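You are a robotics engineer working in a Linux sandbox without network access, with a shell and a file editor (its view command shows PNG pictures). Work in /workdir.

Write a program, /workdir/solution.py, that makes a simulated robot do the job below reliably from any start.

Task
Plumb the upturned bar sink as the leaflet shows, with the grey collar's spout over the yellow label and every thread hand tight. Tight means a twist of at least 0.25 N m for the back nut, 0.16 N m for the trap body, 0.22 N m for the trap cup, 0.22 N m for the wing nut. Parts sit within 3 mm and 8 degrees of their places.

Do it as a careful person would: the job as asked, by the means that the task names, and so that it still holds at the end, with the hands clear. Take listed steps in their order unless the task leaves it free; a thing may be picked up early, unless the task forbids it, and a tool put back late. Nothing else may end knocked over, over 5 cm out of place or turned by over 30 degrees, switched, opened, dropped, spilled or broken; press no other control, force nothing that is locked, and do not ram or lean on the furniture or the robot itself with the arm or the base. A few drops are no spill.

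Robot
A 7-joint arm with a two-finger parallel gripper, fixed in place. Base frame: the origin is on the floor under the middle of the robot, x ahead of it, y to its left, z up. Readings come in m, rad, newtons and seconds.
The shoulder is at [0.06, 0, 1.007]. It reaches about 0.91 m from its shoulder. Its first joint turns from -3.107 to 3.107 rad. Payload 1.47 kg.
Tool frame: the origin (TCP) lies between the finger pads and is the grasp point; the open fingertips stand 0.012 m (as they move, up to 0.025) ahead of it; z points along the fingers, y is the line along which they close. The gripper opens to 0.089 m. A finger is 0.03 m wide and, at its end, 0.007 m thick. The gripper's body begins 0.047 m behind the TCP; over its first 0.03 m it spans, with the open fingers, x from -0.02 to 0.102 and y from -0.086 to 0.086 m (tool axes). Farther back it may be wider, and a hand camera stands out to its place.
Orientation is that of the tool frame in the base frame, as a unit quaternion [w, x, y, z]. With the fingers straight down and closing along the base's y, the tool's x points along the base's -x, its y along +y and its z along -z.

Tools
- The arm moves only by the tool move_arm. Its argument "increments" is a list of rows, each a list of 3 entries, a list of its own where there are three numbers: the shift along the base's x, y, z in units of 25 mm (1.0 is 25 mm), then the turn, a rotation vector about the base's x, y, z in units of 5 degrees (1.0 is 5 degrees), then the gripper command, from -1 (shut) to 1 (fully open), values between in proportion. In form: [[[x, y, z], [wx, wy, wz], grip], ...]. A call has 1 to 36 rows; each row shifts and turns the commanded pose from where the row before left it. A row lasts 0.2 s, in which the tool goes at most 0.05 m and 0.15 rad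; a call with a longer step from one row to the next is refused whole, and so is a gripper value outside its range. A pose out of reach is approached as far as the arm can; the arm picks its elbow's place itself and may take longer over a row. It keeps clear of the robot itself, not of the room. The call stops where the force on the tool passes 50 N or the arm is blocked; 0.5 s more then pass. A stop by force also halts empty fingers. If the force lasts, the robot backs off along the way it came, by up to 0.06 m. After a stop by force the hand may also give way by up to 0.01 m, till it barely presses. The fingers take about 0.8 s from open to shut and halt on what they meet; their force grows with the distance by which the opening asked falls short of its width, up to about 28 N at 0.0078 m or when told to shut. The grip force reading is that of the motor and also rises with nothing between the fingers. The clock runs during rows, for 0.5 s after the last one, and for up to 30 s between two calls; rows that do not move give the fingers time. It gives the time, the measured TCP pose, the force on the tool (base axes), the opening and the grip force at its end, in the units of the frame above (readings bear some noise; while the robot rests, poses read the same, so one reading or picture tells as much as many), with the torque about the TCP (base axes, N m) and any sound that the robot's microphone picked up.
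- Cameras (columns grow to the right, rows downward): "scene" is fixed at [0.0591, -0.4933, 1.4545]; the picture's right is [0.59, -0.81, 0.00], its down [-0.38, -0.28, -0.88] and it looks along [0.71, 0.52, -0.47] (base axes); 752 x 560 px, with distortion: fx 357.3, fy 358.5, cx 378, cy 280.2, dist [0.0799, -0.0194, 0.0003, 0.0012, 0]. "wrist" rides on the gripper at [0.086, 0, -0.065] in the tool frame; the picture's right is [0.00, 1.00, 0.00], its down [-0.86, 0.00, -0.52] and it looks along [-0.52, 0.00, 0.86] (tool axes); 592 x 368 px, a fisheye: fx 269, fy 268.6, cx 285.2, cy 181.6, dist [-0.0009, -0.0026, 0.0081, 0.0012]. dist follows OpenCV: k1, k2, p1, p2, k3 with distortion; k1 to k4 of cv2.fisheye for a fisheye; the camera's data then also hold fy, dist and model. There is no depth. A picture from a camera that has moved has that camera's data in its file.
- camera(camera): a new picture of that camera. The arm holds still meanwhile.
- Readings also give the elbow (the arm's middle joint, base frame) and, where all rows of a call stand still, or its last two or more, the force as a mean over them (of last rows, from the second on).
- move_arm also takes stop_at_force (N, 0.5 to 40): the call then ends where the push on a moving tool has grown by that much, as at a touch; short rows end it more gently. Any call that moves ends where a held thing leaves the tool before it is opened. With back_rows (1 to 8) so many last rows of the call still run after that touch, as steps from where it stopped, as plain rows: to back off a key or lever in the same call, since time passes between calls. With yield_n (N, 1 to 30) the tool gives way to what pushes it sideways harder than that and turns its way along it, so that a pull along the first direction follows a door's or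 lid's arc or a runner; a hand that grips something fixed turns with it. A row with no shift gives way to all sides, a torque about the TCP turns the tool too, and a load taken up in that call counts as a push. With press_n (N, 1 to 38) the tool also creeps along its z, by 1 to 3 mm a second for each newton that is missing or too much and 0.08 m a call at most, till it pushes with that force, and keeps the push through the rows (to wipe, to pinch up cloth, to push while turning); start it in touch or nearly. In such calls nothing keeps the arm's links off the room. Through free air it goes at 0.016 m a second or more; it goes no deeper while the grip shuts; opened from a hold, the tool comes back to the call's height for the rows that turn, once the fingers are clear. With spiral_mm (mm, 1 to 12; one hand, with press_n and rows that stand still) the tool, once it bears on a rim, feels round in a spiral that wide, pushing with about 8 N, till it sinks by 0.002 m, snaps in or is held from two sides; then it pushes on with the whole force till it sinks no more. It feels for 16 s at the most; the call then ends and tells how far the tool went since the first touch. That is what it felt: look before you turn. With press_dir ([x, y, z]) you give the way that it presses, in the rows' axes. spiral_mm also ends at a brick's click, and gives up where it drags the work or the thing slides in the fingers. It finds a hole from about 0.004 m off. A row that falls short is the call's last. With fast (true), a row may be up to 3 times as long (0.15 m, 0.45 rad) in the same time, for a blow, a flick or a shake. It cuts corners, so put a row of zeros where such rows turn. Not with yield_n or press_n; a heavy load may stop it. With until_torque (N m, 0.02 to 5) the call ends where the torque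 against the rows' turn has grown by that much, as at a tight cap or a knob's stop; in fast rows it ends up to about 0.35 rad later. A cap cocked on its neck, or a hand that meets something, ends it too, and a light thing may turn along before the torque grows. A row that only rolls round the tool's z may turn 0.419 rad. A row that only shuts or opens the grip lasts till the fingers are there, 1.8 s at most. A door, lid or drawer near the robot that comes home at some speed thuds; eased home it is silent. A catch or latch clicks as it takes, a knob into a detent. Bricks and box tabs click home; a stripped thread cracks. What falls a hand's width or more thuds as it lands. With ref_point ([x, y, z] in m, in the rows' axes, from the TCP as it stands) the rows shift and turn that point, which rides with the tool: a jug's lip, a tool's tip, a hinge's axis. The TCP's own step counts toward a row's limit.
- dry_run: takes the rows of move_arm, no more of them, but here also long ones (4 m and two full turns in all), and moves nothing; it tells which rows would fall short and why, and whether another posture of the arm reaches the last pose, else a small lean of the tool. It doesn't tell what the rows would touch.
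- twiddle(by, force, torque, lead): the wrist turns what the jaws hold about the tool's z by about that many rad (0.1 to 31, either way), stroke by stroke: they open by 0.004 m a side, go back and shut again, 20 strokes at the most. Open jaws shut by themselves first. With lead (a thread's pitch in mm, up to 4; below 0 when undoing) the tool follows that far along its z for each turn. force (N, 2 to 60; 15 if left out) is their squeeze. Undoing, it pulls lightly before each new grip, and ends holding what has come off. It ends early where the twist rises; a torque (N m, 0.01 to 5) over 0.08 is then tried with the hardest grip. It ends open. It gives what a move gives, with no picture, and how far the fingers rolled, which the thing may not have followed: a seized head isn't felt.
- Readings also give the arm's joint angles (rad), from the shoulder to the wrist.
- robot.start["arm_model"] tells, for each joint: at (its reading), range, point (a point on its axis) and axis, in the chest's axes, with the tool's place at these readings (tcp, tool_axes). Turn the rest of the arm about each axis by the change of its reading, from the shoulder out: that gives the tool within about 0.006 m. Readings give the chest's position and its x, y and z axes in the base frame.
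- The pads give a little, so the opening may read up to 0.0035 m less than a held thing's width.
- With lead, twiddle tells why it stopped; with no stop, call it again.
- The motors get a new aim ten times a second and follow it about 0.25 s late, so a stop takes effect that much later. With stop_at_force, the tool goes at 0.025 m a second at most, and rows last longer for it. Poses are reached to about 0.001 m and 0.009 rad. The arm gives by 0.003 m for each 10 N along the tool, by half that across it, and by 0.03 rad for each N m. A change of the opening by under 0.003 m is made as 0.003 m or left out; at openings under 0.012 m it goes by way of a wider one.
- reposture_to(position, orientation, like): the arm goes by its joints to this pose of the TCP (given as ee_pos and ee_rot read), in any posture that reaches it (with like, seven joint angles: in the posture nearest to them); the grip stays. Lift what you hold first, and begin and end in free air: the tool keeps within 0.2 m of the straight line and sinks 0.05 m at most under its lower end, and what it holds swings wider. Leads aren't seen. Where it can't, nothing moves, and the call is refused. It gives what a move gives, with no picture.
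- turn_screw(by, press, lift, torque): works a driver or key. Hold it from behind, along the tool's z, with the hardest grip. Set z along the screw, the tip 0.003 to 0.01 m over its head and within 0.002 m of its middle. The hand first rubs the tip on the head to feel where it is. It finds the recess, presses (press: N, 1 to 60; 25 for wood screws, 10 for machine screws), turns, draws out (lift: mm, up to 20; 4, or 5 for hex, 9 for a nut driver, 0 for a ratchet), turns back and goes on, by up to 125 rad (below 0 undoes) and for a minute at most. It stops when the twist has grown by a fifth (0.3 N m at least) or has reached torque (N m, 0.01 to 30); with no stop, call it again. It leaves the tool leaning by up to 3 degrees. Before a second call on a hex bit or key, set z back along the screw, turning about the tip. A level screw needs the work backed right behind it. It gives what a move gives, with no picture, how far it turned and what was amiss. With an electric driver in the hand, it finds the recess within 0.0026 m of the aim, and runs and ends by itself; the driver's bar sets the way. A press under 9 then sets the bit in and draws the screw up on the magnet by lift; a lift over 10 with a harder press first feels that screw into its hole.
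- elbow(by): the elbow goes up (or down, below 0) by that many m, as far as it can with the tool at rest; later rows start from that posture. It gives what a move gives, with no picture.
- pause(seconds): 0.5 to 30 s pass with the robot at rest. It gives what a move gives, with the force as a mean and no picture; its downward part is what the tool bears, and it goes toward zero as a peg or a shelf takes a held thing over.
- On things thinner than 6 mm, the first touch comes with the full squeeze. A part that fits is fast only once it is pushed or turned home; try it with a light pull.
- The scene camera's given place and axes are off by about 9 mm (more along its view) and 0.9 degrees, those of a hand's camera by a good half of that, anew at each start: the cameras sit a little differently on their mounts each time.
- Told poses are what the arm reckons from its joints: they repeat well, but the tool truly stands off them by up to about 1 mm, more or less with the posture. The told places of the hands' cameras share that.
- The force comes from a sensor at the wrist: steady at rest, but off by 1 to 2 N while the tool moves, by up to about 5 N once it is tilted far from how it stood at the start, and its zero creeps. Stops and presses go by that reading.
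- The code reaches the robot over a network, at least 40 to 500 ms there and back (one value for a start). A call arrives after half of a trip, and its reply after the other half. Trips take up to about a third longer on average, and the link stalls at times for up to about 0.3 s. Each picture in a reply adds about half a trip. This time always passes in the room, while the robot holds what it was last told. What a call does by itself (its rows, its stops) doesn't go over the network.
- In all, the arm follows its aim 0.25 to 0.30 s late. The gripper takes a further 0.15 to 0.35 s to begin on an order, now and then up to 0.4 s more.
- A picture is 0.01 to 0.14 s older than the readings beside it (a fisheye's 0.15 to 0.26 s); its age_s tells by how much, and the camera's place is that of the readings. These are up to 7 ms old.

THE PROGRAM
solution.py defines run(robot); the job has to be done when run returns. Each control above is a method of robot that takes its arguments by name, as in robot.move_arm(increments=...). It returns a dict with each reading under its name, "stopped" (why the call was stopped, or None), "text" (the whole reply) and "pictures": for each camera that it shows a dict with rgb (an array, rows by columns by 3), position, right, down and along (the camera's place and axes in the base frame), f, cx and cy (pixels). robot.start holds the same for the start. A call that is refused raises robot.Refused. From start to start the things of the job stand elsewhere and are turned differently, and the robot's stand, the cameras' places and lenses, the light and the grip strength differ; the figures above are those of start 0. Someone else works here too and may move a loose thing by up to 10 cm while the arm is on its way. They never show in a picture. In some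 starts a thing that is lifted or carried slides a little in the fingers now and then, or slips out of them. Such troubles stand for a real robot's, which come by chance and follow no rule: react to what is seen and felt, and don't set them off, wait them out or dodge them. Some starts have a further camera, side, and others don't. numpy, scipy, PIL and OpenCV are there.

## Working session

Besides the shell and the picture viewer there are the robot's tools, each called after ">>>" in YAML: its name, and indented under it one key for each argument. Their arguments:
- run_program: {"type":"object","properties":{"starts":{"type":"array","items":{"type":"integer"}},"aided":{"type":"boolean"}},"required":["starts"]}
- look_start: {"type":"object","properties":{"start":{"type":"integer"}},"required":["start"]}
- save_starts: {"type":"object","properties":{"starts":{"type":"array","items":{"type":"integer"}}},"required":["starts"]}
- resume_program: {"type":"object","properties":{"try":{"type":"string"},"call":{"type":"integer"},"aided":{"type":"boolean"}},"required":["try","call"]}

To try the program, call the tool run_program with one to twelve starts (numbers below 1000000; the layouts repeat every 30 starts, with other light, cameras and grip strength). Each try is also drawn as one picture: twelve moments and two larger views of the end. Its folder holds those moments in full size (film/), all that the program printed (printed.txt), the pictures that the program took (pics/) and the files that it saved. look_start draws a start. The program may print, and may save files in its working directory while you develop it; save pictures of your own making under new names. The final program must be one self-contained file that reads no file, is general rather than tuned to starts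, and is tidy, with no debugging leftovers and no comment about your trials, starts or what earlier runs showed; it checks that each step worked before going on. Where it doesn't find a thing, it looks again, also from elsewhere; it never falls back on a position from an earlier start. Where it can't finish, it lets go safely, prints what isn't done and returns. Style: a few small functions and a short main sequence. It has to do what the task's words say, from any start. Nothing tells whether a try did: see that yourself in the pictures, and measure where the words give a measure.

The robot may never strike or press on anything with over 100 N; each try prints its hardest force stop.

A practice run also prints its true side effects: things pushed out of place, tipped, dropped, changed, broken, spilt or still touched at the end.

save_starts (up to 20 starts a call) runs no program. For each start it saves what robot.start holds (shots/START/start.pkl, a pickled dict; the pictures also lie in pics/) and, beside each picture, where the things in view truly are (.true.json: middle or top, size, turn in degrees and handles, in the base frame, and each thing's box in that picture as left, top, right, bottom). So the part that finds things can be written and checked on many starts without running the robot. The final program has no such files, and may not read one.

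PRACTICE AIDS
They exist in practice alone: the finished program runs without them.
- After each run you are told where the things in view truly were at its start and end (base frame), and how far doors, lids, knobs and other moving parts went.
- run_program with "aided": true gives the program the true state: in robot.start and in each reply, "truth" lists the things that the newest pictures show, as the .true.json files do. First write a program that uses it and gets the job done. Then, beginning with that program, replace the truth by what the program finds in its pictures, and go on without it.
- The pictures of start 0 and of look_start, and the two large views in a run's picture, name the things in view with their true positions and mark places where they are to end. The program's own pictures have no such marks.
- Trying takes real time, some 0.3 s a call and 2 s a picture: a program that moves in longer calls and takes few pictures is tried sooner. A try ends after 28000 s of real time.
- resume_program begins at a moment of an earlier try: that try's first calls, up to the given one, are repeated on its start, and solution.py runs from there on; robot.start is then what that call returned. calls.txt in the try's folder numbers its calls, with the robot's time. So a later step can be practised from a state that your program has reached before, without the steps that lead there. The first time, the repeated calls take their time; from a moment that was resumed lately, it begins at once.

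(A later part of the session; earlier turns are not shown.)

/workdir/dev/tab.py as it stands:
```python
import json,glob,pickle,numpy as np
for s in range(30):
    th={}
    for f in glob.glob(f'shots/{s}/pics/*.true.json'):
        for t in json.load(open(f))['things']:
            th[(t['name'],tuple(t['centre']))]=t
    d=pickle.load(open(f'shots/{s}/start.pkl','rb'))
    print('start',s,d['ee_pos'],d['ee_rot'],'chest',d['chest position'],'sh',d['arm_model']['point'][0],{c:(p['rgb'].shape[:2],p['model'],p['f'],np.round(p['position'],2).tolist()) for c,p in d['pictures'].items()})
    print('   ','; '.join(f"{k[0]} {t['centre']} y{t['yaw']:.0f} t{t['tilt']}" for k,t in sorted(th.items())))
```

```bash
cd /workdir; sed -i "s/p\['model'\]/p.get('model')/" dev/tab.py; python3 dev/tab.py
```

```text
start 0 [0.2918, 0.2866, 1.0524] [0.0, -0.001, 1.0, 0.0] chest [0.0, 0.0001, 1.007] sh [0.06, 0.0, 0.0] {'scene': ((560, 752), 'radial', 357.3, [0.06, -0.49, 1.45]), 'wrist': ((368, 592), 'fisheye', 269.0, [0.21, 0.29, 1.12])}
    back nut [0.677, 0.454, 0.746] y168 t0; bar sink [0.669, 0.109, 0.818] y85 t0; black gasket [0.462, 0.439, 0.758] y-86 t0; black gasket [0.467, 0.363, 0.758] y-86 t0; blue washer [0.543, 0.369, 0.758] y-86 t0; clamp disc [0.66, -0.232, 0.744] y-144 t0; dip tube [0.599, -0.135, 0.777] y4 t0; overflow collar [0.688, 0.331, 0.749] y-160 t0; red seal [0.537, 0.445, 0.758] y-86 t0; seal rest [0.502, 0.404, 0.748] y-86 t0; trap body [0.706, -0.113, 0.765] y11 t90; trap cup [0.507, -0.146, 0.768] y95 t0; wing nut [0.483, -0.233, 0.75] y23 t0
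start 1 [0.3841, -0.0774, 1.0994] [0.0, 0.0, 1.0, 0.0] chest [-0.0001, -0.0002, 1.007] sh [0.06, 0.0, 0.0] {'scene': ((560, 752), 'radial', 321.0, [0.22, 0.64, 1.45]), 'wrist': ((368, 592), 'fisheye', 269.0, [0.3, -0.08, 1.16])}
    back nut [0.41, 0.627, 0.746] y-99 t0; bar sink [0.474, 0.238, 0.818] y-89 t0; black gasket [0.4, 0.461, 0.758] y-91 t0; black gasket [0.402, 0.537, 0.758] y-91 t0; blue washer [0.476, 0.459, 0.758] y-91 t0; clamp disc [0.608, -0.094, 0.744] y-147 t0; dip tube [0.329, 0.042, 0.777] y-28 t0; overflow collar [0.52, 0.653, 0.749] y-38 t0; red seal [0.478, 0.535, 0.758] y-91 t0; trap body [0.653, 0.155, 0.765] y-93 t90; trap cup [0.782, 0.008, 0.768] y150 t0; wing nut [0.479, -0.048, 0.75] y82 t0
start 2 [0.3434, 0.3563, 1.0637] [-0.001, 0.001, 1.0, 0.0] chest [-0.0001, 0.0001, 1.007] sh [0.06, 0.0, 0.0] {'scene': ((560, 752), 'radial', 734.6, [-0.88, -2.09, 1.98]), 'wrist': ((368, 592), 'fisheye', 269.0, [0.26, 0.36, 1.13]), 'side': ((560, 696), None, 769.3, [0.79, -0.7, 1.97])}
    back nut [0.575, 0.403, 0.746] y-177 t0; bar sink [0.501, 0.09, 0.818] y87 t0; black gasket [0.392, 0.345, 0.758] y-102 t0; black gasket [0.408, 0.419, 0.758] y-102 t0; blue washer [0.467, 0.329, 0.758] y-102 t0; clamp disc [0.392, -0.16, 0.744] y9 t0; dip tube [0.334, -0.092, 0.777] y163 t0; overflow collar [0.541, 0.532, 0.749] y-22 t0; red seal [0.482, 0.404, 0.758] y-102 t0; seal rest [0.437, 0.374, 0.748] y-102 t0; trap body [0.495, -0.285, 0.765] y-48 t90; trap cup [0.498, -0.154, 0.768] y141 t0; wing nut [0.329, 0.22, 0.75] y54 t0
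start 3 [0.4716, 0.2506, 1.0836] [0.0, 0.0, 1.0, 0.0] chest [-0.0001, -0.0, 1.0069] sh [0.06, 0.0, 0.0] {'scene': ((560, 752), 'radial', 734.6, [-0.22, -1.68, 1.93]), 'wrist': ((368, 592), 'fisheye', 269.0, [0.39, 0.25, 1.15]), 'side': ((560, 696), None, 769.3, [0.2, -2.28, 2.08])}
    back nut [0.35, 0.249, 0.746] y161 t0; bar sink [0.527, 0.145, 0.818] y-90 t0; black gasket [0.404, 0.405, 0.758] y-116 t0; black gasket [0.437, 0.473, 0.758] y-116 t0; blue washer [0.473, 0.372, 0.758] y-116 t0; clamp disc [0.724, -0.095, 0.744] y132 t0; dip tube [0.56, -0.073, 0.777] y-10 t0; overflow collar [0.708, 0.349, 0.749] y-48 t0; red seal [0.506, 0.44, 0.758] y-116 t0; seal rest [0.455, 0.422, 0.748] y-116 t0; trap body [0.733, 0.086, 0.765] y14 t90; trap cup [0.457, -0.198, 0.768] y111 t0; wing nut [0.355, 0.078, 0.75] y-19 t0
start 4 [0.1961, 0.3607, 1.059] [0.0, -0.001, 1.0, 0.0] chest [0.0001, -0.0, 1.007] sh [0.06, 0.0, 0.0] {'scene': ((560, 752), 'radial', 734.6, [-0.62, -1.83, 1.96]), 'wrist': ((368, 592), 'fisheye', 269.0, [0.11, 0.36, 1.12]), 'side': ((560, 696), None, 769.3, [-0.24, -2.46, 2.12])}
    back nut [0.594, 0.494, 0.746] y178 t0; bar sink [0.51, 0.199, 0.818] y-88 t0; black gasket [0.408, 0.423, 0.758] y-97 t0; black gasket [0.417, 0.499, 0.758] y-97 t0; blue washer [0.483, 0.414, 0.758] y-97 t0; clamp disc [0.69, 0.066, 0.744] y-111 t0; dip tube [0.637, -0.029, 0.777] y-100 t0; overflow collar [0.456, 0.591, 0.749] y-11 t0; red seal [0.492, 0.49, 0.758] y-97 t0; seal rest [0.45, 0.456, 0.748] y-97 t0; trap body [0.472, -0.033, 0.765] y178 t90; trap cup [0.374, -0.112, 0.768] y-178 t0; wing nut [0.586, -0.07, 0.75] y115 t0
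start 5 [0.1807, 0.3114, 1.1268] [0.0, 0.0, 1.0, 0.0] chest [-0.0, 0.0002, 1.0071] sh [0.06, 0.0, 0.0] {'scene': ((560, 752), 'radial', 293.9, [0.41, -0.49, 1.45]), 'wrist': ((368, 592), 'fisheye', 269.0, [0.09, 0.31, 1.19]), 'side': ((560, 696), None, 769.3, [0.81, -0.63, 2.06])}
    back nut [0.589, 0.547, 0.746] y-132 t0; bar sink [0.482, 0.12, 0.818] y-90 t0; black gasket [0.371, 0.468, 0.758] y-86 t0; black gasket [0.377, 0.392, 0.758] y-86 t0; blue washer [0.452, 0.398, 0.758] y-86 t0; clamp disc [0.649, -0.109, 0.744] y-94 t0; dip tube [0.681, 0.148, 0.777] y128 t0; overflow collar [0.555, 0.413, 0.749] y117 t0; red seal [0.447, 0.474, 0.758] y-86 t0; trap body [0.507, -0.175, 0.765] y-113 t90; trap cup [0.353, -0.127, 0.768] y-174 t0; wing nut [0.324, 0.047, 0.75] y-100 t0
start 6 [0.322, 0.3433, 1.0547] [0.0, 0.0, 1.0, 0.0] chest [-0.0001, 0.0001, 1.0071] sh [0.06, 0.0, 0.0] {'scene': ((560, 752), 'radial', 734.6, [0.9, -0.73, 1.85]), 'wrist': ((368, 592), 'fisheye', 269.0, [0.24, 0.34, 1.12]), 'side': ((560, 696), None, 769.3, [-0.79, -2.12, 1.86])}
    back nut [0.418, 0.268, 0.746] y56 t0; bar sink [0.616, 0.073, 0.818] y94 t0; black gasket [0.529, 0.311, 0.758] y-100 t0; black gasket [0.542, 0.385, 0.758] y-100 t0; blue washer [0.603, 0.298, 0.758] y-100 t0; clamp disc [0.587, -0.261, 0.744] y-141 t0; dip tube [0.689, -0.233, 0.777] y-48 t0; overflow collar [0.743, 0.331, 0.749] y-142 t0; red seal [0.616, 0.372, 0.758] y-100 t0; seal rest [0.573, 0.342, 0.748] y-100 t0; trap body [0.492, -0.207, 0.765] y-82 t90; trap cup [0.669, -0.151, 0.768] y-130 t0; wing nut [0.44, 0.054, 0.75] y112 t0
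start 7 [0.4078, 0.3446, 1.0385] [0.0, 0.0, 1.0, 0.0] chest [-0.0001, 0.0001, 1.0069] sh [0.06, 0.0, 0.0] {'scene': ((560, 752), 'radial', 295.4, [0.05, -0.64, 1.45]), 'wrist': ((368, 592), 'fisheye', 269.0, [0.32, 0.34, 1.1])}
    back nut [0.489, 0.544, 0.746] y178 t0; bar sink [0.546, 0.181, 0.818] y-2 t0; black gasket [0.393, 0.359, 0.758] y-92 t0; black gasket [0.395, 0.435, 0.758] y-92 t0; blue washer [0.469, 0.357, 0.758] y-92 t0; clamp disc [0.345, 0.07, 0.744] y172 t0; dip tube [0.502, -0.014, 0.777] y-2 t0; overflow collar [0.615, 0.513, 0.749] y-114 t0; red seal [0.471, 0.433, 0.758] y-92 t0; seal rest [0.432, 0.396, 0.748] y-92 t0; trap body [0.493, -0.112, 0.765] y169 t90; trap cup [0.585, -0.245, 0.768] y27 t0; wing nut [0.697, -0.092, 0.75] y-59 t0
start 8 [0.2527, 0.3442, 1.0292] [0.0, -0.001, 1.0, 0.0] chest [0.0001, 0.0, 1.0071] sh [0.06, 0.0, 0.0] {'scene': ((560, 752), 'radial', 734.6, [-0.78, -2.03, 2.08]), 'wrist': ((368, 592), 'fisheye', 269.0, [0.17, 0.34, 1.09]), 'side': ((560, 696), None, 769.3, [0.87, -0.62, 2.08])}
    back nut [0.715, 0.448, 0.746] y-3 t0; bar sink [0.454, 0.063, 0.818] y-167 t0; black gasket [0.376, 0.346, 0.758] y-73 t0; black gasket [0.399, 0.273, 0.758] y-73 t0; blue washer [0.471, 0.296, 0.758] y-73 t0; clamp disc [0.679, 0.008, 0.744] y-151 t0; dip tube [0.696, -0.173, 0.777] y-43 t0; overflow collar [0.632, 0.299, 0.749] y40 t0; red seal [0.449, 0.369, 0.758] y-73 t0; seal rest [0.424, 0.321, 0.748] y-73 t0; trap body [0.458, -0.172, 0.765] y-108 t90; trap cup [0.574, -0.154, 0.768] y168 t0; wing nut [0.535, -0.288, 0.75] y146 t0
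start 9 [0.3767, 0.1073, 1.1231] [0.0, 0.0, 1.0, 0.0] chest [0.0001, 0.0001, 1.0071] sh [0.06, 0.0, 0.0] {'scene': ((560, 752), 'radial', 305.2, [0.23, 0.5, 1.45]), 'wrist': ((368, 592), 'fisheye', 269.0, [0.29, 0.11, 1.19]), 'side': ((560, 696), None, 769.3, [0.28, -1.37, 1.97])}
    back nut [0.389, 0.504, 0.746] y-68 t0; bar sink [0.489, 0.124, 0.818] y1 t0; black gasket [0.427, 0.311, 0.758] y-90 t0; black gasket [0.427, 0.387, 0.758] y-90 t0; blue washer [0.503, 0.311, 0.758] y-90 t0; clamp disc [0.499, -0.304, 0.744] y-172 t0; dip tube [0.654, -0.179, 0.777] y-134 t0; overflow collar [0.69, 0.356, 0.749] y37 t0; red seal [0.503, 0.387, 0.758] y-90 t0; trap body [0.467, -0.108, 0.765] y-56 t90; trap cup [0.608, -0.064, 0.768] y-152 t0; wing nut [0.385, -0.252, 0.75] y-75 t0
start 10 [0.2561, 0.3719, 1.1267] [0.0, 0.0, 1.0, 0.0] chest [0.0001, 0.0, 1.0068] sh [0.06, 0.0, 0.0] {'scene': ((560, 752), 'radial', 321.0, [0.4, 0.64, 1.45]), 'wrist': ((368, 592), 'fisheye', 269.0, [0.17, 0.37, 1.19]), 'side': ((560, 696), None, 769.3, [0.87, -1.06, 2.03])}
    back nut [0.651, 0.513, 0.746] y-156 t0; bar sink [0.498, 0.193, 0.818] y179 t0; black gasket [0.371, 0.401, 0.758] y-96 t0; black gasket [0.379, 0.477, 0.758] y-96 t0; blue washer [0.447, 0.393, 0.758] y-96 t0; clamp disc [0.585, -0.087, 0.744] y107 t0; dip tube [0.611, -0.004, 0.777] y110 t0; overflow collar [0.583, 0.412, 0.749] y-154 t0; red seal [0.454, 0.469, 0.758] y-96 t0; seal rest [0.413, 0.435, 0.748] y-96 t0; trap body [0.32, -0.007, 0.765] y-24 t90; trap cup [0.351, -0.127, 0.768] y167 t0; wing nut [0.637, -0.177, 0.75] y-49 t0
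start 11 [0.2821, 0.2835, 1.0392] [0.0, -0.001, 1.0, -0.001] chest [0.0001, 0.0001, 1.0071] sh [0.06, 0.0, 0.0] {'scene': ((560, 752), 'radial', 734.6, [-0.33, -1.74, 2.21]), 'wrist': ((368, 592), 'fisheye', 269.0, [0.2, 0.28, 1.1]), 'side': ((560, 696), None, 769.3, [0.09, -2.36, 2.31])}
    back nut [0.728, 0.357, 0.746] y176 t0; bar sink [0.532, 0.154, 0.818] y-87 t0; black gasket [0.485, 0.478, 0.758] y-85 t0; black gasket [0.491, 0.402, 0.758] y-85 t0; blue washer [0.567, 0.408, 0.758] y-85 t0; clamp disc [0.597, -0.052, 0.744] y131 t0; dip tube [0.676, -0.066, 0.777] y176 t0; overflow collar [0.736, 0.042, 0.749] y-61 t0; red seal [0.561, 0.484, 0.758] y-85 t0; seal rest [0.526, 0.443, 0.748] y-85 t0; trap body [0.404, -0.079, 0.765] y-95 t90; trap cup [0.391, -0.204, 0.768] y-100 t0; wing nut [0.463, -0.267, 0.75] y-107 t0
start 12 [0.4817, -0.126, 1.1194] [0.0, -0.001, 1.0, 0.0] chest [0.0, 0.0001, 1.007] sh [0.06, 0.0, 0.0] {'scene': ((560, 752), 'radial', 291.3, [0.4, 0.64, 1.45]), 'wrist': ((368, 592), 'fisheye', 269.0, [0.4, -0.13, 1.18])}
    back nut [0.686, 0.226, 0.746] y24 t0; bar sink [0.477, 0.195, 0.818] y-90 t0; black gasket [0.476, 0.499, 0.758] y-86 t0; black gasket [0.482, 0.423, 0.758] y-86 t0; blue washer [0.558, 0.429, 0.758] y-86 t0; clamp disc [0.65, 0.128, 0.744] y-113 t0; dip tube [0.62, 0.003, 0.777] y39 t0; overflow collar [0.662, 0.351, 0.749] y-65 t0; red seal [0.552, 0.505, 0.758] y-86 t0; trap body [0.521, -0.037, 0.765] y-71 t90; trap cup [0.465, -0.142, 0.768] y85 t0; wing nut [0.536, -0.119, 0.75] y147 t0
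start 13 [0.3592, 0.1339, 1.0982] [0.0, -0.002, 1.0, -0.002] chest [-0.0, -0.0001, 1.0071] sh [0.06, 0.0, 0.0] {'scene': ((560, 752), 'radial', 370.6, [0.06, 0.64, 1.29]), 'wrist': ((368, 592), 'fisheye', 269.0, [0.27, 0.13, 1.16])}
    back nut [0.503, 0.574, 0.746] y108 t0; bar sink [0.495, 0.162, 0.818] y-7 t0; black gasket [0.5, 0.369, 0.758] y-102 t0; black gasket [0.516, 0.444, 0.758] y-102 t0; blue washer [0.574, 0.354, 0.758] y-102 t0; clamp disc [0.705, -0.193, 0.744] y42 t0; dip tube [0.519, -0.238, 0.777] y-22 t0; overflow collar [0.721, 0.333, 0.749] y113 t0; red seal [0.59, 0.428, 0.758] y-102 t0; trap body [0.552, -0.14, 0.765] y14 t90; trap cup [0.721, -0.026, 0.768] y-16 t0; wing nut [0.373, -0.08, 0.75] y27 t0
start 14 [0.1717, 0.4431, 1.1135] [0.0, 0.0, 1.0, 0.0] chest [0.0, -0.0001, 1.0072] sh [0.06, 0.0, 0.0] {'scene': ((560, 752), 'radial', 289.8, [0.4, 0.64, 1.45]), 'wrist': ((368, 592), 'fisheye', 269.0, [0.09, 0.44, 1.18]), 'side': ((560, 696), None, 769.3, [-0.17, -1.54, 2.01])}
    back nut [0.582, 0.498, 0.746] y-122 t0; bar sink [0.46, 0.237, 0.818] y-86 t0; black gasket [0.388, 0.559, 0.758] y-88 t0; black gasket [0.391, 0.483, 0.758] y-88 t0; blue washer [0.467, 0.487, 0.758] y-88 t0; clamp disc [0.465, -0.041, 0.744] y72 t0; dip tube [0.541, -0.162, 0.777] y-19 t0; overflow collar [0.709, 0.522, 0.749] y-28 t0; red seal [0.464, 0.563, 0.758] y-88 t0; trap body [0.631, -0.062, 0.765] y104 t90; trap cup [0.343, -0.014, 0.768] y170 t0; wing nut [0.646, 0.188, 0.75] y145 t0
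start 15 [0.3873, -0.0577, 1.072] [-0.001, 0.0, 1.0, 0.0] chest [-0.0, 0.0, 1.0069] sh [0.06, 0.0, 0.0] {'scene': ((560, 752), 'radial', 734.6, [0.17, -1.59, 1.9]), 'wrist': ((368, 592), 'fisheye', 269.0, [0.3, -0.06, 1.14])}
    back nut [0.732, 0.426, 0.746] y62 t0; bar sink [0.513, 0.097, 0.818] y-93 t0; black gasket [0.504, 0.322, 0.758] y-91 t0; black gasket [0.506, 0.398, 0.758] y-91 t0; blue washer [0.58, 0.321, 0.758] y-91 t0; clamp disc [0.73, 0.165, 0.744] y-34 t0; dip tube [0.684, 0.032, 0.777] y-122 t0; overflow collar [0.751, 0.256, 0.749] y-171 t0; red seal [0.582, 0.397, 0.758] y-91 t0; trap body [0.559, -0.365, 0.765] y-19 t90; trap cup [0.66, -0.162, 0.768] y65 t0; wing nut [0.715, -0.048, 0.75] y-75 t0
start 16 [0.4037, 0.3494, 1.0564] [0.0, 0.0, 1.0, 0.0] chest [-0.0001, -0.0002, 1.0073] sh [0.06, 0.0, 0.0] {'scene': ((560, 752), 'radial', 295.6, [0.4, -0.49, 1.45]), 'wrist': ((368, 592), 'fisheye', 269.0, [0.32, 0.35, 1.12]), 'side': ((560, 696), None, 769.3, [0.02, -2.52, 1.87])}
    back nut [0.728, 0.444, 0.746] y-134 t0; bar sink [0.492, 0.126, 0.818] y-78 t0; black gasket [0.481, 0.39, 0.758] y-103 t0; black gasket [0.498, 0.464, 0.758] y-103 t0; blue washer [0.555, 0.373, 0.758] y-103 t0; clamp disc [0.545, -0.182, 0.744] y-126 t0; dip tube [0.75, 0.077, 0.777] y85 t0; overflow collar [0.709, 0.185, 0.749] y-65 t0; red seal [0.572, 0.447, 0.758] y-103 t0; seal rest [0.526, 0.419, 0.748] y-103 t0; trap body [0.438, -0.261, 0.765] y166 t90; trap cup [0.659, -0.209, 0.768] y89 t0; wing nut [0.682, -0.032, 0.75] y129 t0
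start 17 [0.3879, 0.0954, 1.0871] [0.0, 0.0, 1.0, 0.0] chest [0.0002, 0.0, 1.0071] sh [0.06, 0.0, 0.0] {'scene': ((560, 752), 'radial', 367.2, [0.23, -0.64, 1.29]), 'wrist': ((368, 592), 'fisheye', 269.0, [0.3, 0.1, 1.15]), 'side': ((560, 696), None, 769.3, [0.33, -1.17, 2.1])}
    back nut [0.618, 0.477, 0.746] y-169 t0; bar sink [0.52, 0.091, 0.818] y-180 t0; black gasket [0.338, 0.356, 0.758] y-87 t0; black gasket [0.342, 0.28, 0.758] y-87 t0; blue washer [0.418, 0.284, 0.758] y-87 t0; clamp disc [0.354, -0.148, 0.744] y142 t0; dip tube [0.544, -0.208, 0.777] y106 t0; overflow collar [0.407, 0.509, 0.749] y-159 t0; red seal [0.414, 0.36, 0.758] y-87 t0; seal rest [0.378, 0.32, 0.748] y-87 t0; trap body [0.699, -0.186, 0.765] y-106 t90; trap cup [0.499, -0.1, 0.768] y-21 t0; wing nut [0.421, -0.149, 0.75] y157 t0
start 18 [0.3648, 0.1426, 1.104] [0.0, 0.0, 1.0, 0.0] chest [0.0, 0.0, 1.0071] sh [0.06, 0.0, 0.0] {'scene': ((560, 752), 'radial', 256.6, [0.4, 0.49, 1.29]), 'wrist': ((368, 592), 'fisheye', 269.0, [0.28, 0.14, 1.17]), 'side': ((560, 696), None, 769.3, [0.89, -0.8, 1.76])}
    back nut [0.812, 0.415, 0.746] y-77 t0; bar sink [0.561, 0.159, 0.818] y-90 t0; black gasket [0.5, 0.362, 0.758] y-90 t0; black gasket [0.5, 0.438, 0.758] y-90 t0; blue washer [0.576, 0.362, 0.758] y-90 t0; clamp disc [0.752, 0.096, 0.744] y-160 t0; dip tube [0.813, -0.215, 0.777] y74 t0; overflow collar [0.664, 0.488, 0.749] y-102 t0; red seal [0.576, 0.438, 0.758] y-90 t0; trap body [0.589, -0.072, 0.765] y-125 t90; trap cup [0.678, -0.276, 0.768] y18 t0; wing nut [0.763, -0.125, 0.75] y-83 t0
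start 19 [0.1516, 0.326, 1.1118] [0.0, -0.001, 1.0, 0.0] chest [-0.0001, 0.0002, 1.0071] sh [0.06, 0.0, 0.0] {'scene': ((560, 752), 'radial', 362.0, [0.4, 0.64, 1.45]), 'wrist': ((368, 592), 'fisheye', 269.0, [0.07, 0.33, 1.17]), 'side': ((560, 696), None, 769.3, [0.34, -1.31, 1.66])}
    back nut [0.553, 0.577, 0.746] y-157 t0; bar sink [0.556, 0.165, 0.818] y3 t0; black gasket [0.526, 0.388, 0.758] y-103 t0; black gasket [0.543, 0.462, 0.758] y-103 t0; blue washer [0.6, 0.371, 0.758] y-103 t0; clamp disc [0.675, -0.066, 0.744] y127 t0; dip tube [0.473, -0.053, 0.777] y-123 t0; overflow collar [0.748, 0.383, 0.749] y107 t0; red seal [0.617, 0.445, 0.758] y-103 t0; trap body [0.448, -0.159, 0.765] y-151 t90; trap cup [0.76, -0.086, 0.768] y-109 t0; wing nut [0.734, -0.208, 0.75] y2 t0
start 20 [0.4706, 0.2532, 1.0206] [0.0, 0.0, 1.0, 0.0] chest [0.0, 0.0001, 1.0072] sh [0.06, 0.0, 0.0] {'scene': ((560, 752), 'radial', 734.6, [0.65, -1.29, 2.3]), 'wrist': ((368, 592), 'fisheye', 269.0, [0.38, 0.25, 1.08]), 'side': ((560, 696), None, 769.3, [-1.4, -2.23, 2.21])}
    back nut [0.639, 0.642, 0.746] y68 t0; bar sink [0.511, 0.205, 0.818] y-97 t0; black gasket [0.464, 0.503, 0.758] y-89 t0; black gasket [0.465, 0.427, 0.758] y-89 t0; blue washer [0.541, 0.428, 0.758] y-89 t0; clamp disc [0.494, -0.187, 0.744] y118 t0; dip tube [0.657, -0.031, 0.777] y-168 t0; overflow collar [0.724, 0.416, 0.749] y-27 t0; red seal [0.54, 0.504, 0.758] y-89 t0; seal rest [0.502, 0.465, 0.748] y-89 t0; trap body [0.509, -0.04, 0.765] y-11 t90; trap cup [0.723, 0.174, 0.768] y79 t0; wing nut [0.7, -0.088, 0.75] y8 t0
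start 21 [0.4788, -0.0908, 1.061] [-0.002, 0.0, 1.0, 0.0] chest [-0.0, 0.0, 1.0071] sh [0.06, 0.0, 0.0] {'scene': ((560, 752), 'radial', 734.6, [-0.15, -1.82, 1.7]), 'wrist': ((368, 592), 'fisheye', 269.0, [0.39, -0.09, 1.12])}
    back nut [0.687, 0.385, 0.746] y-69 t0; bar sink [0.623, 0.105, 0.818] y6 t0; black gasket [0.509, 0.308, 0.758] y-93 t0; black gasket [0.513, 0.384, 0.758] y-93 t0; blue washer [0.585, 0.304, 0.758] y-93 t0; clamp disc [0.49, -0.174, 0.744] y163 t0; dip tube [0.841, -0.117, 0.777] y-134 t0; overflow collar [0.723, 0.516, 0.749] y148 t0; red seal [0.589, 0.38, 0.758] y-93 t0; trap body [0.594, -0.142, 0.765] y-100 t90; trap cup [0.627, -0.315, 0.768] y64 t0; wing nut [0.686, -0.076, 0.75] y173 t0
start 22 [0.261, 0.2682, 1.0197] [0.0, 0.0, 1.0, 0.0] chest [-0.0001, 0.0001, 1.007] sh [0.06, 0.0, 0.0] {'scene': ((560, 752), 'radial', 309.6, [0.22, 0.5, 1.45]), 'wrist': ((368, 592), 'fisheye', 269.0, [0.17, 0.27, 1.08])}
    back nut [0.769, 0.479, 0.746] y179 t0; bar sink [0.615, 0.149, 0.818] y166 t0; black gasket [0.523, 0.425, 0.758] y-52 t0; black gasket [0.57, 0.365, 0.758] y-52 t0; blue washer [0.63, 0.411, 0.758] y-52 t0; clamp disc [0.691, -0.238, 0.744] y16 t0; dip tube [0.505, -0.224, 0.777] y-34 t0; overflow collar [0.738, 0.363, 0.749] y84 t0; red seal [0.583, 0.471, 0.758] y-52 t0; seal rest [0.576, 0.418, 0.748] y-52 t0; trap body [0.665, -0.114, 0.765] y-29 t90; trap cup [0.513, -0.079, 0.768] y55 t0; wing nut [0.555, -0.17, 0.75] y16 t0
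start 23 [0.3523, 0.2273, 1.1267] [0.0, 0.0, 1.0, 0.0] chest [-0.0001, 0.0001, 1.007] sh [0.06, 0.0, 0.0] {'scene': ((560, 752), 'radial', 333.1, [0.23, 0.64, 1.29]), 'wrist': ((368, 592), 'fisheye', 269.0, [0.27, 0.23, 1.19])}
    back nut [0.609, 0.366, 0.746] y122 t0; bar sink [0.516, 0.094, 0.818] y-91 t0; black gasket [0.433, 0.307, 0.758] y-93 t0; black gasket [0.436, 0.383, 0.758] y-93 t0; blue washer [0.508, 0.303, 0.758] y-93 t0; clamp disc [0.551, -0.306, 0.744] y62 t0; dip tube [0.641, -0.275, 0.777] y-109 t0; overflow collar [0.726, 0.197, 0.749] y95 t0; red seal [0.512, 0.379, 0.758] y-93 t0; seal rest [0.472, 0.343, 0.748] y-93 t0; trap body [0.671, -0.127, 0.765] y157 t90; trap cup [0.433, -0.17, 0.768] y82 t0; wing nut [0.518, -0.165, 0.75] y-79 t0
start 24 [0.3862, -0.065, 1.0971] [0.0, -0.001, 1.0, 0.0] chest [0.0, 0.0, 1.007] sh [0.06, 0.0, 0.0] {'scene': ((560, 752), 'radial', 364.9, [0.06, 0.49, 1.45]), 'wrist': ((368, 592), 'fisheye', 269.0, [0.3, -0.07, 1.16]), 'side': ((560, 696), None, 769.3, [0.1, -1.51, 1.71])}
    back nut [0.745, 0.43, 0.746] y62 t0; bar sink [0.495, 0.125, 0.818] y-90 t0; black gasket [0.392, 0.353, 0.758] y-92 t0; black gasket [0.395, 0.429, 0.758] y-92 t0; blue washer [0.468, 0.35, 0.758] y-92 t0; clamp disc [0.69, 0.077, 0.744] y-68 t0; dip tube [0.689, -0.157, 0.777] y7 t0; overflow collar [0.725, 0.239, 0.749] y69 t0; red seal [0.471, 0.426, 0.758] y-92 t0; trap body [0.597, -0.083, 0.765] y178 t90; trap cup [0.577, -0.23, 0.768] y-125 t0; wing nut [0.677, 0.004, 0.75] y-83 t0
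start 25 [0.3915, 0.0084, 1.1235] [0.0, 0.001, 1.0, 0.0] chest [-0.0001, -0.0002, 1.0069] sh [0.06, 0.0, 0.0] {'scene': ((560, 752), 'radial', 271.6, [0.22, 0.49, 1.45]), 'wrist': ((368, 592), 'fisheye', 269.0, [0.31, 0.01, 1.19]), 'side': ((560, 696), None, 769.3, [-0.21, -1.69, 1.68])}
    back nut [0.754, 0.366, 0.746] y-127 t0; bar sink [0.577, 0.195, 0.818] y-90 t0; black gasket [0.519, 0.479, 0.758] y-70 t0; black gasket [0.545, 0.408, 0.758] y-70 t0; blue washer [0.616, 0.433, 0.758] y-70 t0; clamp disc [0.525, -0.127, 0.744] y-19 t0; dip tube [0.75, 0.092, 0.777] y147 t0; overflow collar [0.775, 0.222, 0.749] y85 t0; red seal [0.59, 0.505, 0.758] y-70 t0; trap body [0.715, -0.087, 0.765] y81 t90; trap cup [0.5, -0.007, 0.768] y94 t0; wing nut [0.588, -0.037, 0.75] y134 t0
start 26 [0.1064, 0.3803, 1.061] [0.0, 0.0, 1.0, 0.001] chest [0.0001, -0.0, 1.007] sh [0.06, 0.0, 0.0] {'scene': ((560, 752), 'radial', 309.0, [0.22, 0.64, 1.29]), 'wrist': ((368, 592), 'fisheye', 269.0, [0.02, 0.38, 1.12]), 'side': ((560, 696), None, 769.3, [0.04, -1.32, 1.91])}
    back nut [0.698, 0.489, 0.746] y-91 t0; bar sink [0.451, 0.3, 0.818] y-86 t0; black gasket [0.366, 0.553, 0.758] y-99 t0; black gasket [0.379, 0.628, 0.758] y-99 t0; blue washer [0.441, 0.541, 0.758] y-99 t0; clamp disc [0.433, 0.057, 0.744] y101 t0; dip tube [0.662, 0.235, 0.777] y93 t0; overflow collar [0.594, 0.598, 0.749] y-1 t0; red seal [0.454, 0.616, 0.758] y-99 t0; trap body [0.551, 0.046, 0.765] y-42 t90; trap cup [0.525, -0.087, 0.768] y41 t0; wing nut [0.352, 0.053, 0.75] y107 t0
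start 27 [0.4681, -0.0863, 1.0383] [0.001, -0.001, 1.0, -0.001] chest [-0.0002, -0.0001, 1.0068] sh [0.06, 0.0, 0.0] {'scene': ((560, 752), 'radial', 734.6, [-1.52, -2.3, 1.89]), 'wrist': ((368, 592), 'fisheye', 269.0, [0.38, -0.09, 1.1])}
    back nut [0.684, 0.537, 0.746] y180 t0; bar sink [0.537, 0.201, 0.818] y-90 t0; black gasket [0.488, 0.404, 0.758] y-90 t0; black gasket [0.488, 0.48, 0.758] y-90 t0; clamp disc [0.52, -0.063, 0.744] y81 t0; dip tube [0.387, 0.011, 0.777] y-35 t0; overflow collar [0.799, 0.404, 0.749] y12 t0; red seal [0.564, 0.48, 0.758] y-90 t0; trap body [0.646, -0.075, 0.765] y109 t90; trap cup [0.434, -0.087, 0.768] y-31 t0; wing nut [0.672, 0.014, 0.75] y80 t0
start 28 [0.2654, 0.3409, 1.0945] [0.0, 0.0, 1.0, 0.0] chest [-0.0001, 0.0001, 1.0071] sh [0.06, 0.0, 0.0] {'scene': ((560, 752), 'radial', 734.6, [-0.7, -2.02, 2.04]), 'wrist': ((368, 592), 'fisheye', 269.0, [0.18, 0.34, 1.16]), 'side': ((560, 696), None, 769.3, [0.96, -0.61, 2.03])}
    back nut [0.798, 0.266, 0.746] y141 t0; bar sink [0.587, 0.123, 0.818] y-91 t0; black gasket [0.508, 0.421, 0.758] y-107 t0; black gasket [0.53, 0.493, 0.758] y-107 t0; blue washer [0.581, 0.399, 0.758] y-107 t0; clamp disc [0.618, -0.22, 0.744] y143 t0; dip tube [0.41, 0.033, 0.777] y149 t0; overflow collar [0.781, 0.04, 0.749] y-112 t0; red seal [0.603, 0.472, 0.758] y-107 t0; trap body [0.465, -0.166, 0.765] y119 t90; trap cup [0.772, -0.073, 0.768] y47 t0; wing nut [0.488, -0.065, 0.75] y2 t0
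start 29 [0.4667, 0.2585, 1.1036] [-0.001, -0.001, 1.0, 0.0] chest [-0.0002, -0.0, 1.007] sh [0.06, 0.0, 0.0] {'scene': ((560, 752), 'radial', 306.2, [0.06, 0.64, 1.45]), 'wrist': ((368, 592), 'fisheye', 269.0, [0.38, 0.26, 1.17])}
    back nut [0.799, 0.19, 0.746] y-49 t0; bar sink [0.577, 0.095, 0.818] y-90 t0; black gasket [0.497, 0.338, 0.758] y-98 t0; black gasket [0.507, 0.413, 0.758] y-98 t0; blue washer [0.572, 0.328, 0.758] y-98 t0; clamp disc [0.602, -0.21, 0.744] y-152 t0; dip tube [0.449, -0.151, 0.777] y167 t0; overflow collar [0.802, 0.403, 0.749] y172 t0; red seal [0.582, 0.403, 0.758] y-98 t0; seal rest [0.54, 0.371, 0.748] y-98 t0; trap body [0.774, 0.01, 0.765] y103 t90; trap cup [0.687, -0.218, 0.768] y-81 t0; wing nut [0.418, 0.153, 0.75] y129 t0
```

```bash
cd /workdir; cat > dev/cam.py <<'E'
import numpy as np, cv2, json
from PIL import Image
def load(path):
    d=json.load(open(path.replace('.png','.json')))
    for k in ('position','right','down','along'): d[k]=np.array(d[k])
    d['rgb']=np.array(Image.open(path).convert('RGB'))
    return d
def K(p): return np.array([[p['f'],0,p['cx']],[0,p.get('fy',p['f']),p['cy']],[0,0,1.]])
def axes(p): return np.array([p['right'],p['down'],p['along']])
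def rays(p,uv):
    uv=np.asarray(uv,float).reshape(-1,1,2)
    if p.get('model')=='fisheye': n=cv2.fisheye.undistortPoints(uv,K(p),np.array(p['dist'],float))
    else: n=cv2.undistortPoints(uv,K(p),np.array(p.get('dist',np.zeros(5)),float))
    n=n.reshape(-1,2); d=np.c_[n,np.ones(len(n))]@axes(p)
    return d/np.linalg.norm(d,axis=1,keepdims=True)
def onplane(p,uv,z):
    d=rays(p,uv); return p['position']+d*((z-p['position'][2])/d[:,2])[:,None]
def project(p,X):
    X=np.asarray(X,float); c=(X-p['position'])@axes(p).T
    x,y,z=c[...,0],c[...,1],c[...,2]
    if p.get('model')=='fisheye':
        r=np.hypot(x,y)+1e-12; t=np.arctan2(r,z); k=p['dist']; t2=t*t
        s=t*(1+t2*(k[0]+t2*(k[1]+t2*(k[2]+t2*k[3]))))/r; a,b=x*s,y*s
    else:
        k=p.get('dist',np.zeros(5)); a,b=x/z,y/z; r2=a*a+b*b; s=1+r2*(k[0]+r2*(k[1]+r2*k[4]))
        a,b=a*s+2*k[2]*a*b+k[3]*(r2+2*a*a), b*s+k[2]*(r2+2*b*b)+2*k[3]*a*b
    return np.stack([p['f']*a+p['cx'],p.get('fy',p['f'])*b+p['cy']],-1)
E
cd dev; python3 -c "
from cam import *
p=load('../shots/1/pics/000_scene.png')
print(onplane(p,[[337,240],[219,328]],0.74))
for z in (0.88,0.9,0.92,0.94): print(onplane(p,[[286,141],[120,216]],z))
Image.open('../shots/1/pics/000_scene.png').crop((100,120,500,500)).resize((1400,1330),Image.LANCZOS).save('/tmp/a.png')
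ims=[Image.open(f'../shots/{s}/pics/000_scene.png').resize((470,350)) for s in range(12)]
W=Image.new('RGB',(470*4,350*3))
for i,m in enumerate(ims): W.paste(m,(470*(i%4),350*(i//4)))
W.save('/tmp/b.png')
"
```

```text
[[0.7289671  0.11258141 0.74      ]
 [0.78070024 0.51875399 0.74      ]]
[[ 1.0567679  -0.05644419  0.88      ]
 [ 1.14106911  0.45797467  0.88      ]]
[[ 1.02758249 -0.03190548  0.9       ]
 [ 1.10892784  0.46447626  0.9       ]]
[[ 0.99839708 -0.00736676  0.92      ]
 [ 1.07678656  0.47097785  0.92      ]]
[[0.96921167 0.01717196 0.94      ]
 [1.04464529 0.47747944 0.94      ]]
```

View /tmp/a.png

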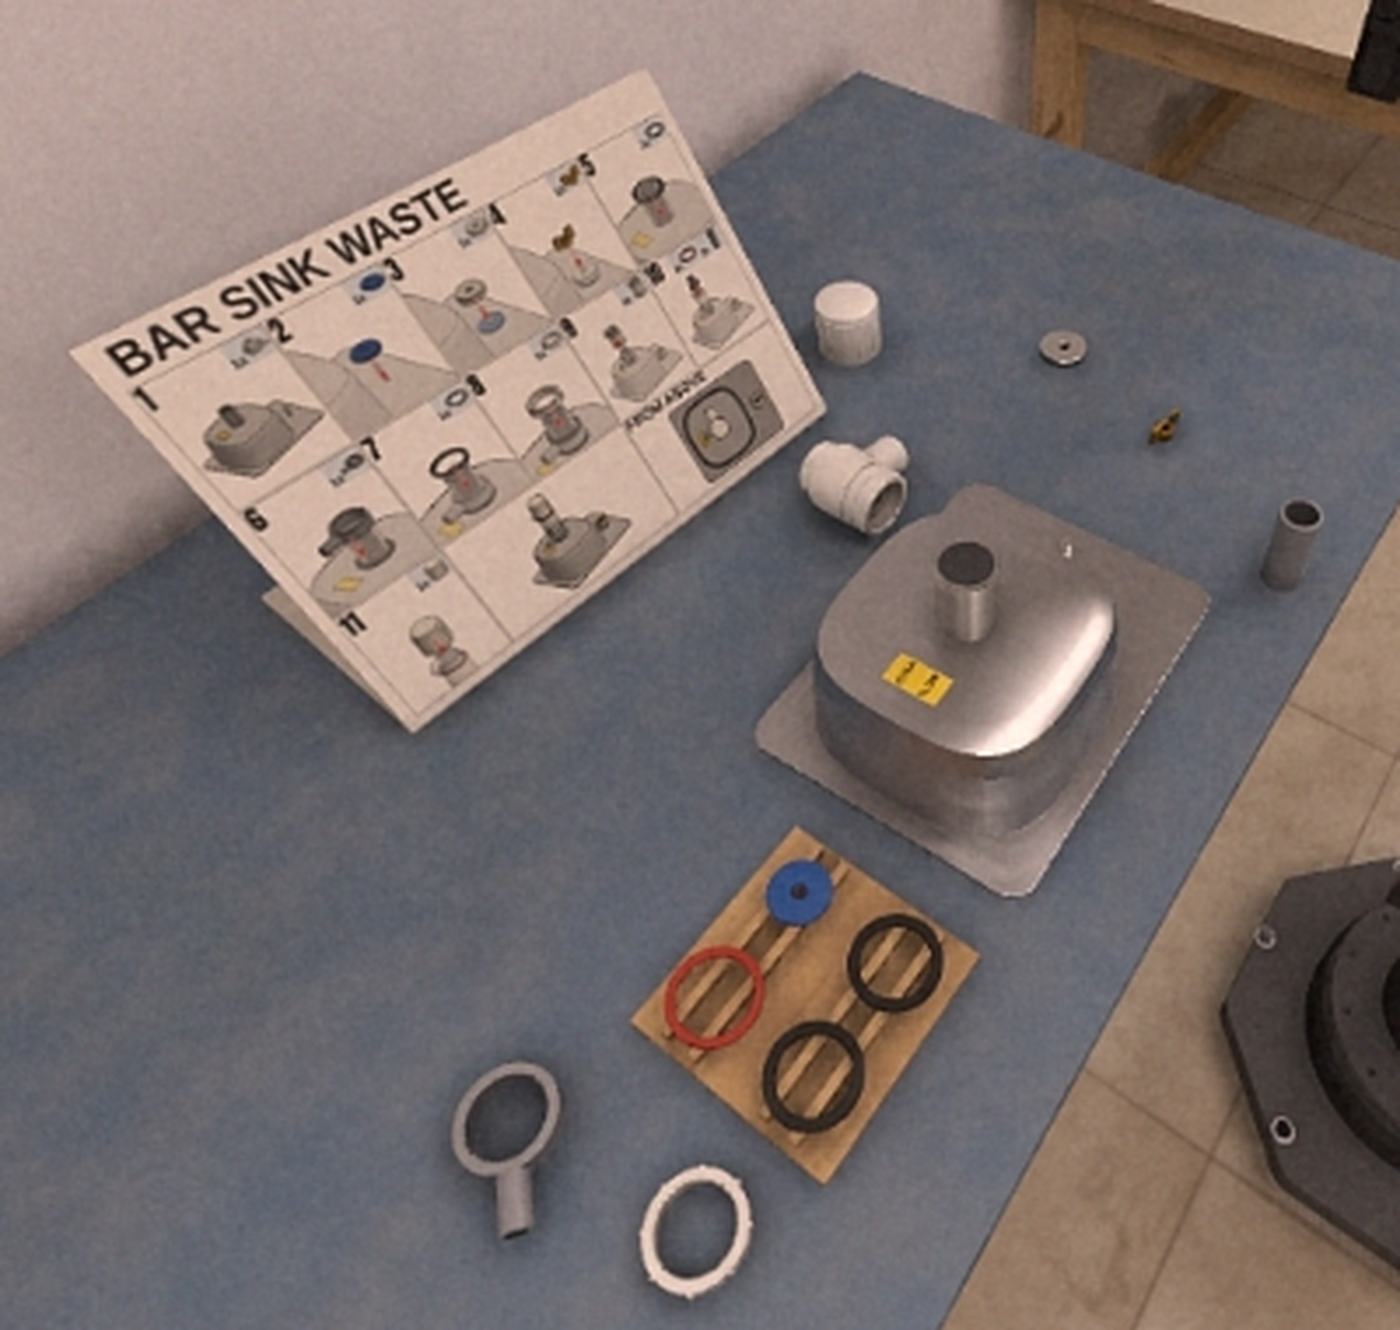

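View /tmp/b.png

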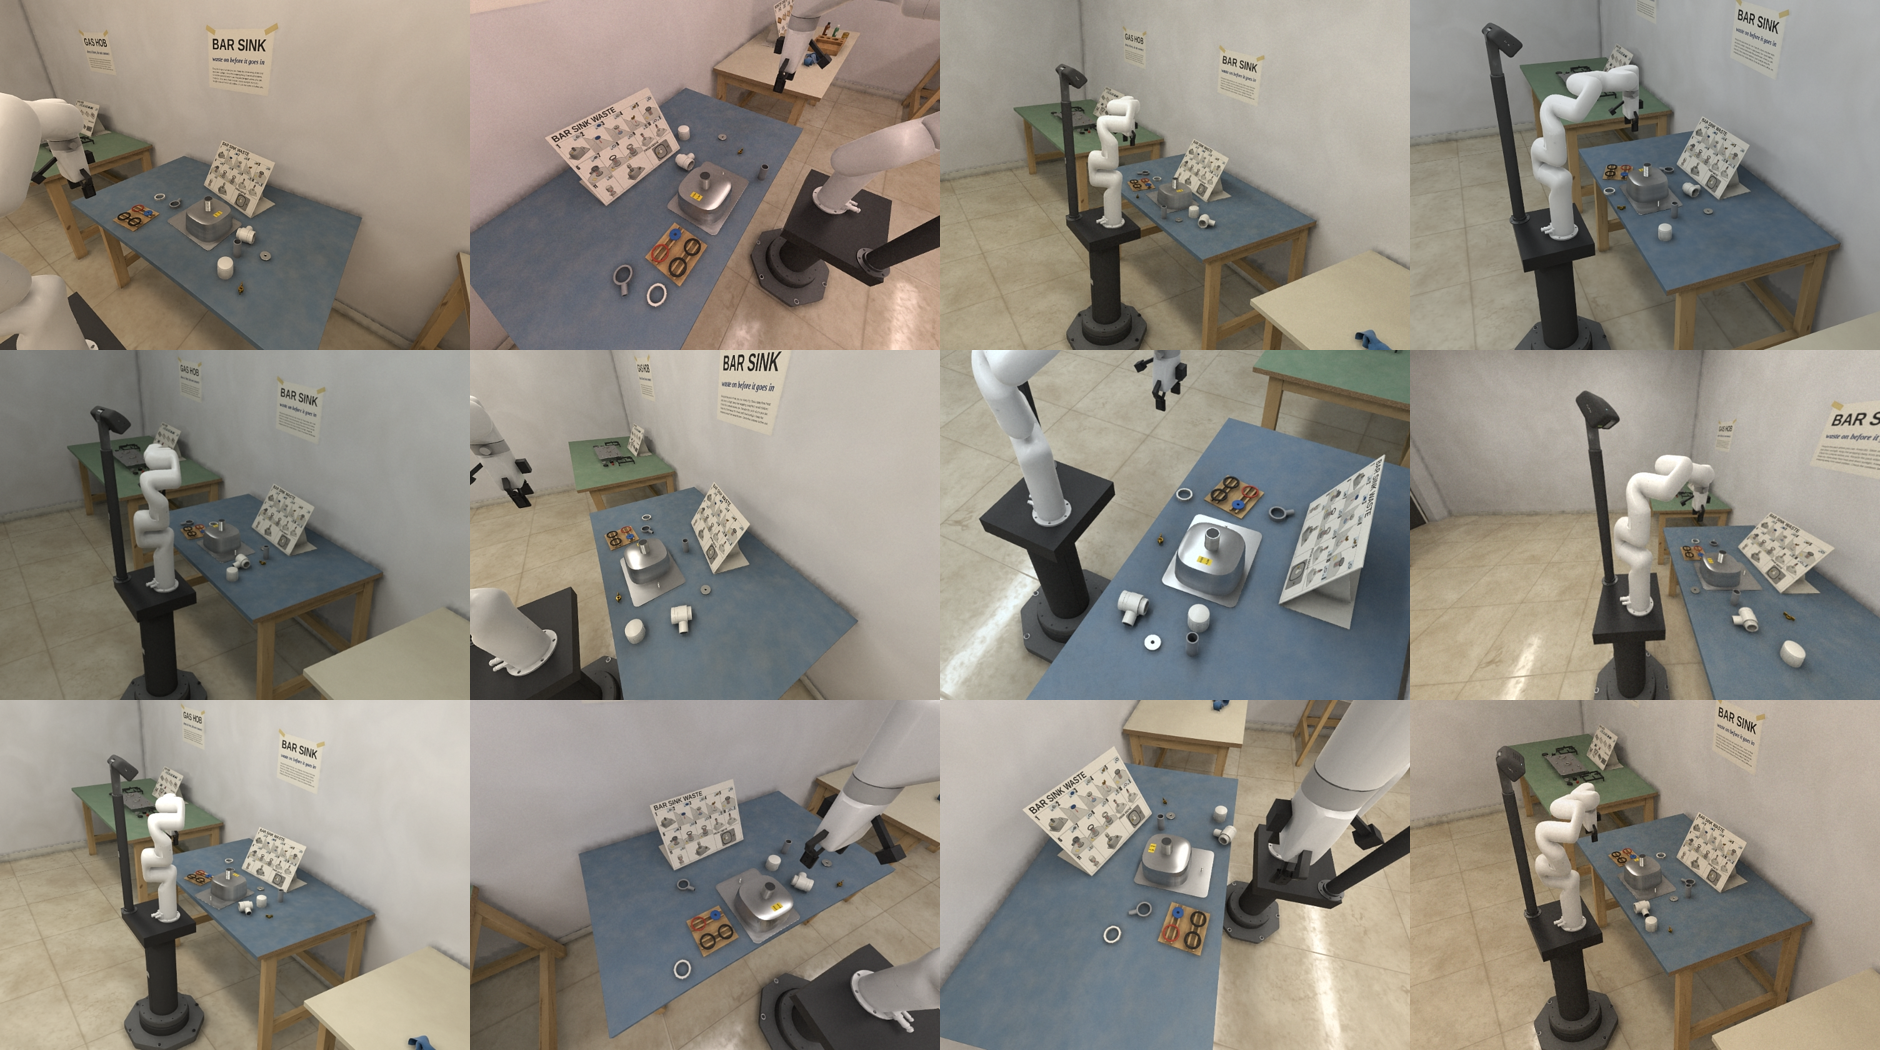

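```bash
cd /workdir; cat > solution.py <<'E'
import numpy as np
from scipy.spatial.transform import Rotation as Rot
def quat(R):
    x,y,z,w=Rot.from_matrix(R).as_quat(); return [w,x,y,z]
def mat(q): return Rot.from_quat([q[1],q[2],q[3],q[0]]).as_matrix()
class A:
    def __init__(s,robot): s.r=robot; s.s=robot.start; s.g=1
    def go(s,p,R,g=None):
        if g is not None: s.g=g
        p0=np.array(s.s['ee_pos']); R0=mat(s.s['ee_rot'])
        d=np.array(p)-p0; w=Rot.from_matrix(R@R0.T).as_rotvec()
        n=int(max(1,np.ceil(np.linalg.norm(d)/0.04),np.ceil(np.linalg.norm(w)/0.13)))
        rows=[[(d/n/0.025).tolist(),(np.degrees(w)/n/5).tolist(),s.g]]*n
        s.s=s.r.move_arm(increments=rows)
        print('go',np.round(p,3),'->',s.s['ee_pos'],s.s['stopped'],s.s['joint angles'],list(s.s['pictures']))
    def cam(s,c,look,up):
        look=np.array(look,float); look/=np.linalg.norm(look)
        dn=np.array(up,float); dn-=look*(dn@look); dn/=np.linalg.norm(dn)
        C=np.array([np.cross(dn,look),dn,look]).T
        T=np.array([[0,1,0],[-0.8551,0,-0.5184],[-0.5184,0,0.8551]]).T
        R=C@T.T
        R=Rot.from_matrix(R).as_matrix()
        s.go(np.array(c)-R@[0.086,0,-0.065],R)
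        return s.r.camera(camera='wrist')
def run(robot):
    a=A(robot)
    print(robot.start.get('truth'))
    b0=np.array([0.729,0.113,0.74]); b1=np.array([0.781,0.519,0.74])
    u=(b1-b0)/np.linalg.norm(b1-b0); h=np.array([u[1],-u[0],0]); v=h*np.sin(0.61)+np.array([0,0,np.cos(0.61)]); n=np.cross(v,u)
    print(n)
    c=(b0+b1)/2+v*0.15
    r=a.cam(c+n*0.30,-n,v)
    print(r['text'])
    print(a.s['text'])
    for dv in (0.06,-0.03):
        for du in (0.14,0.05,-0.05,-0.14):
            a.cam(c+n*0.17+u*du+v*dv,-n,v)
E
```

```text
(no output)
```

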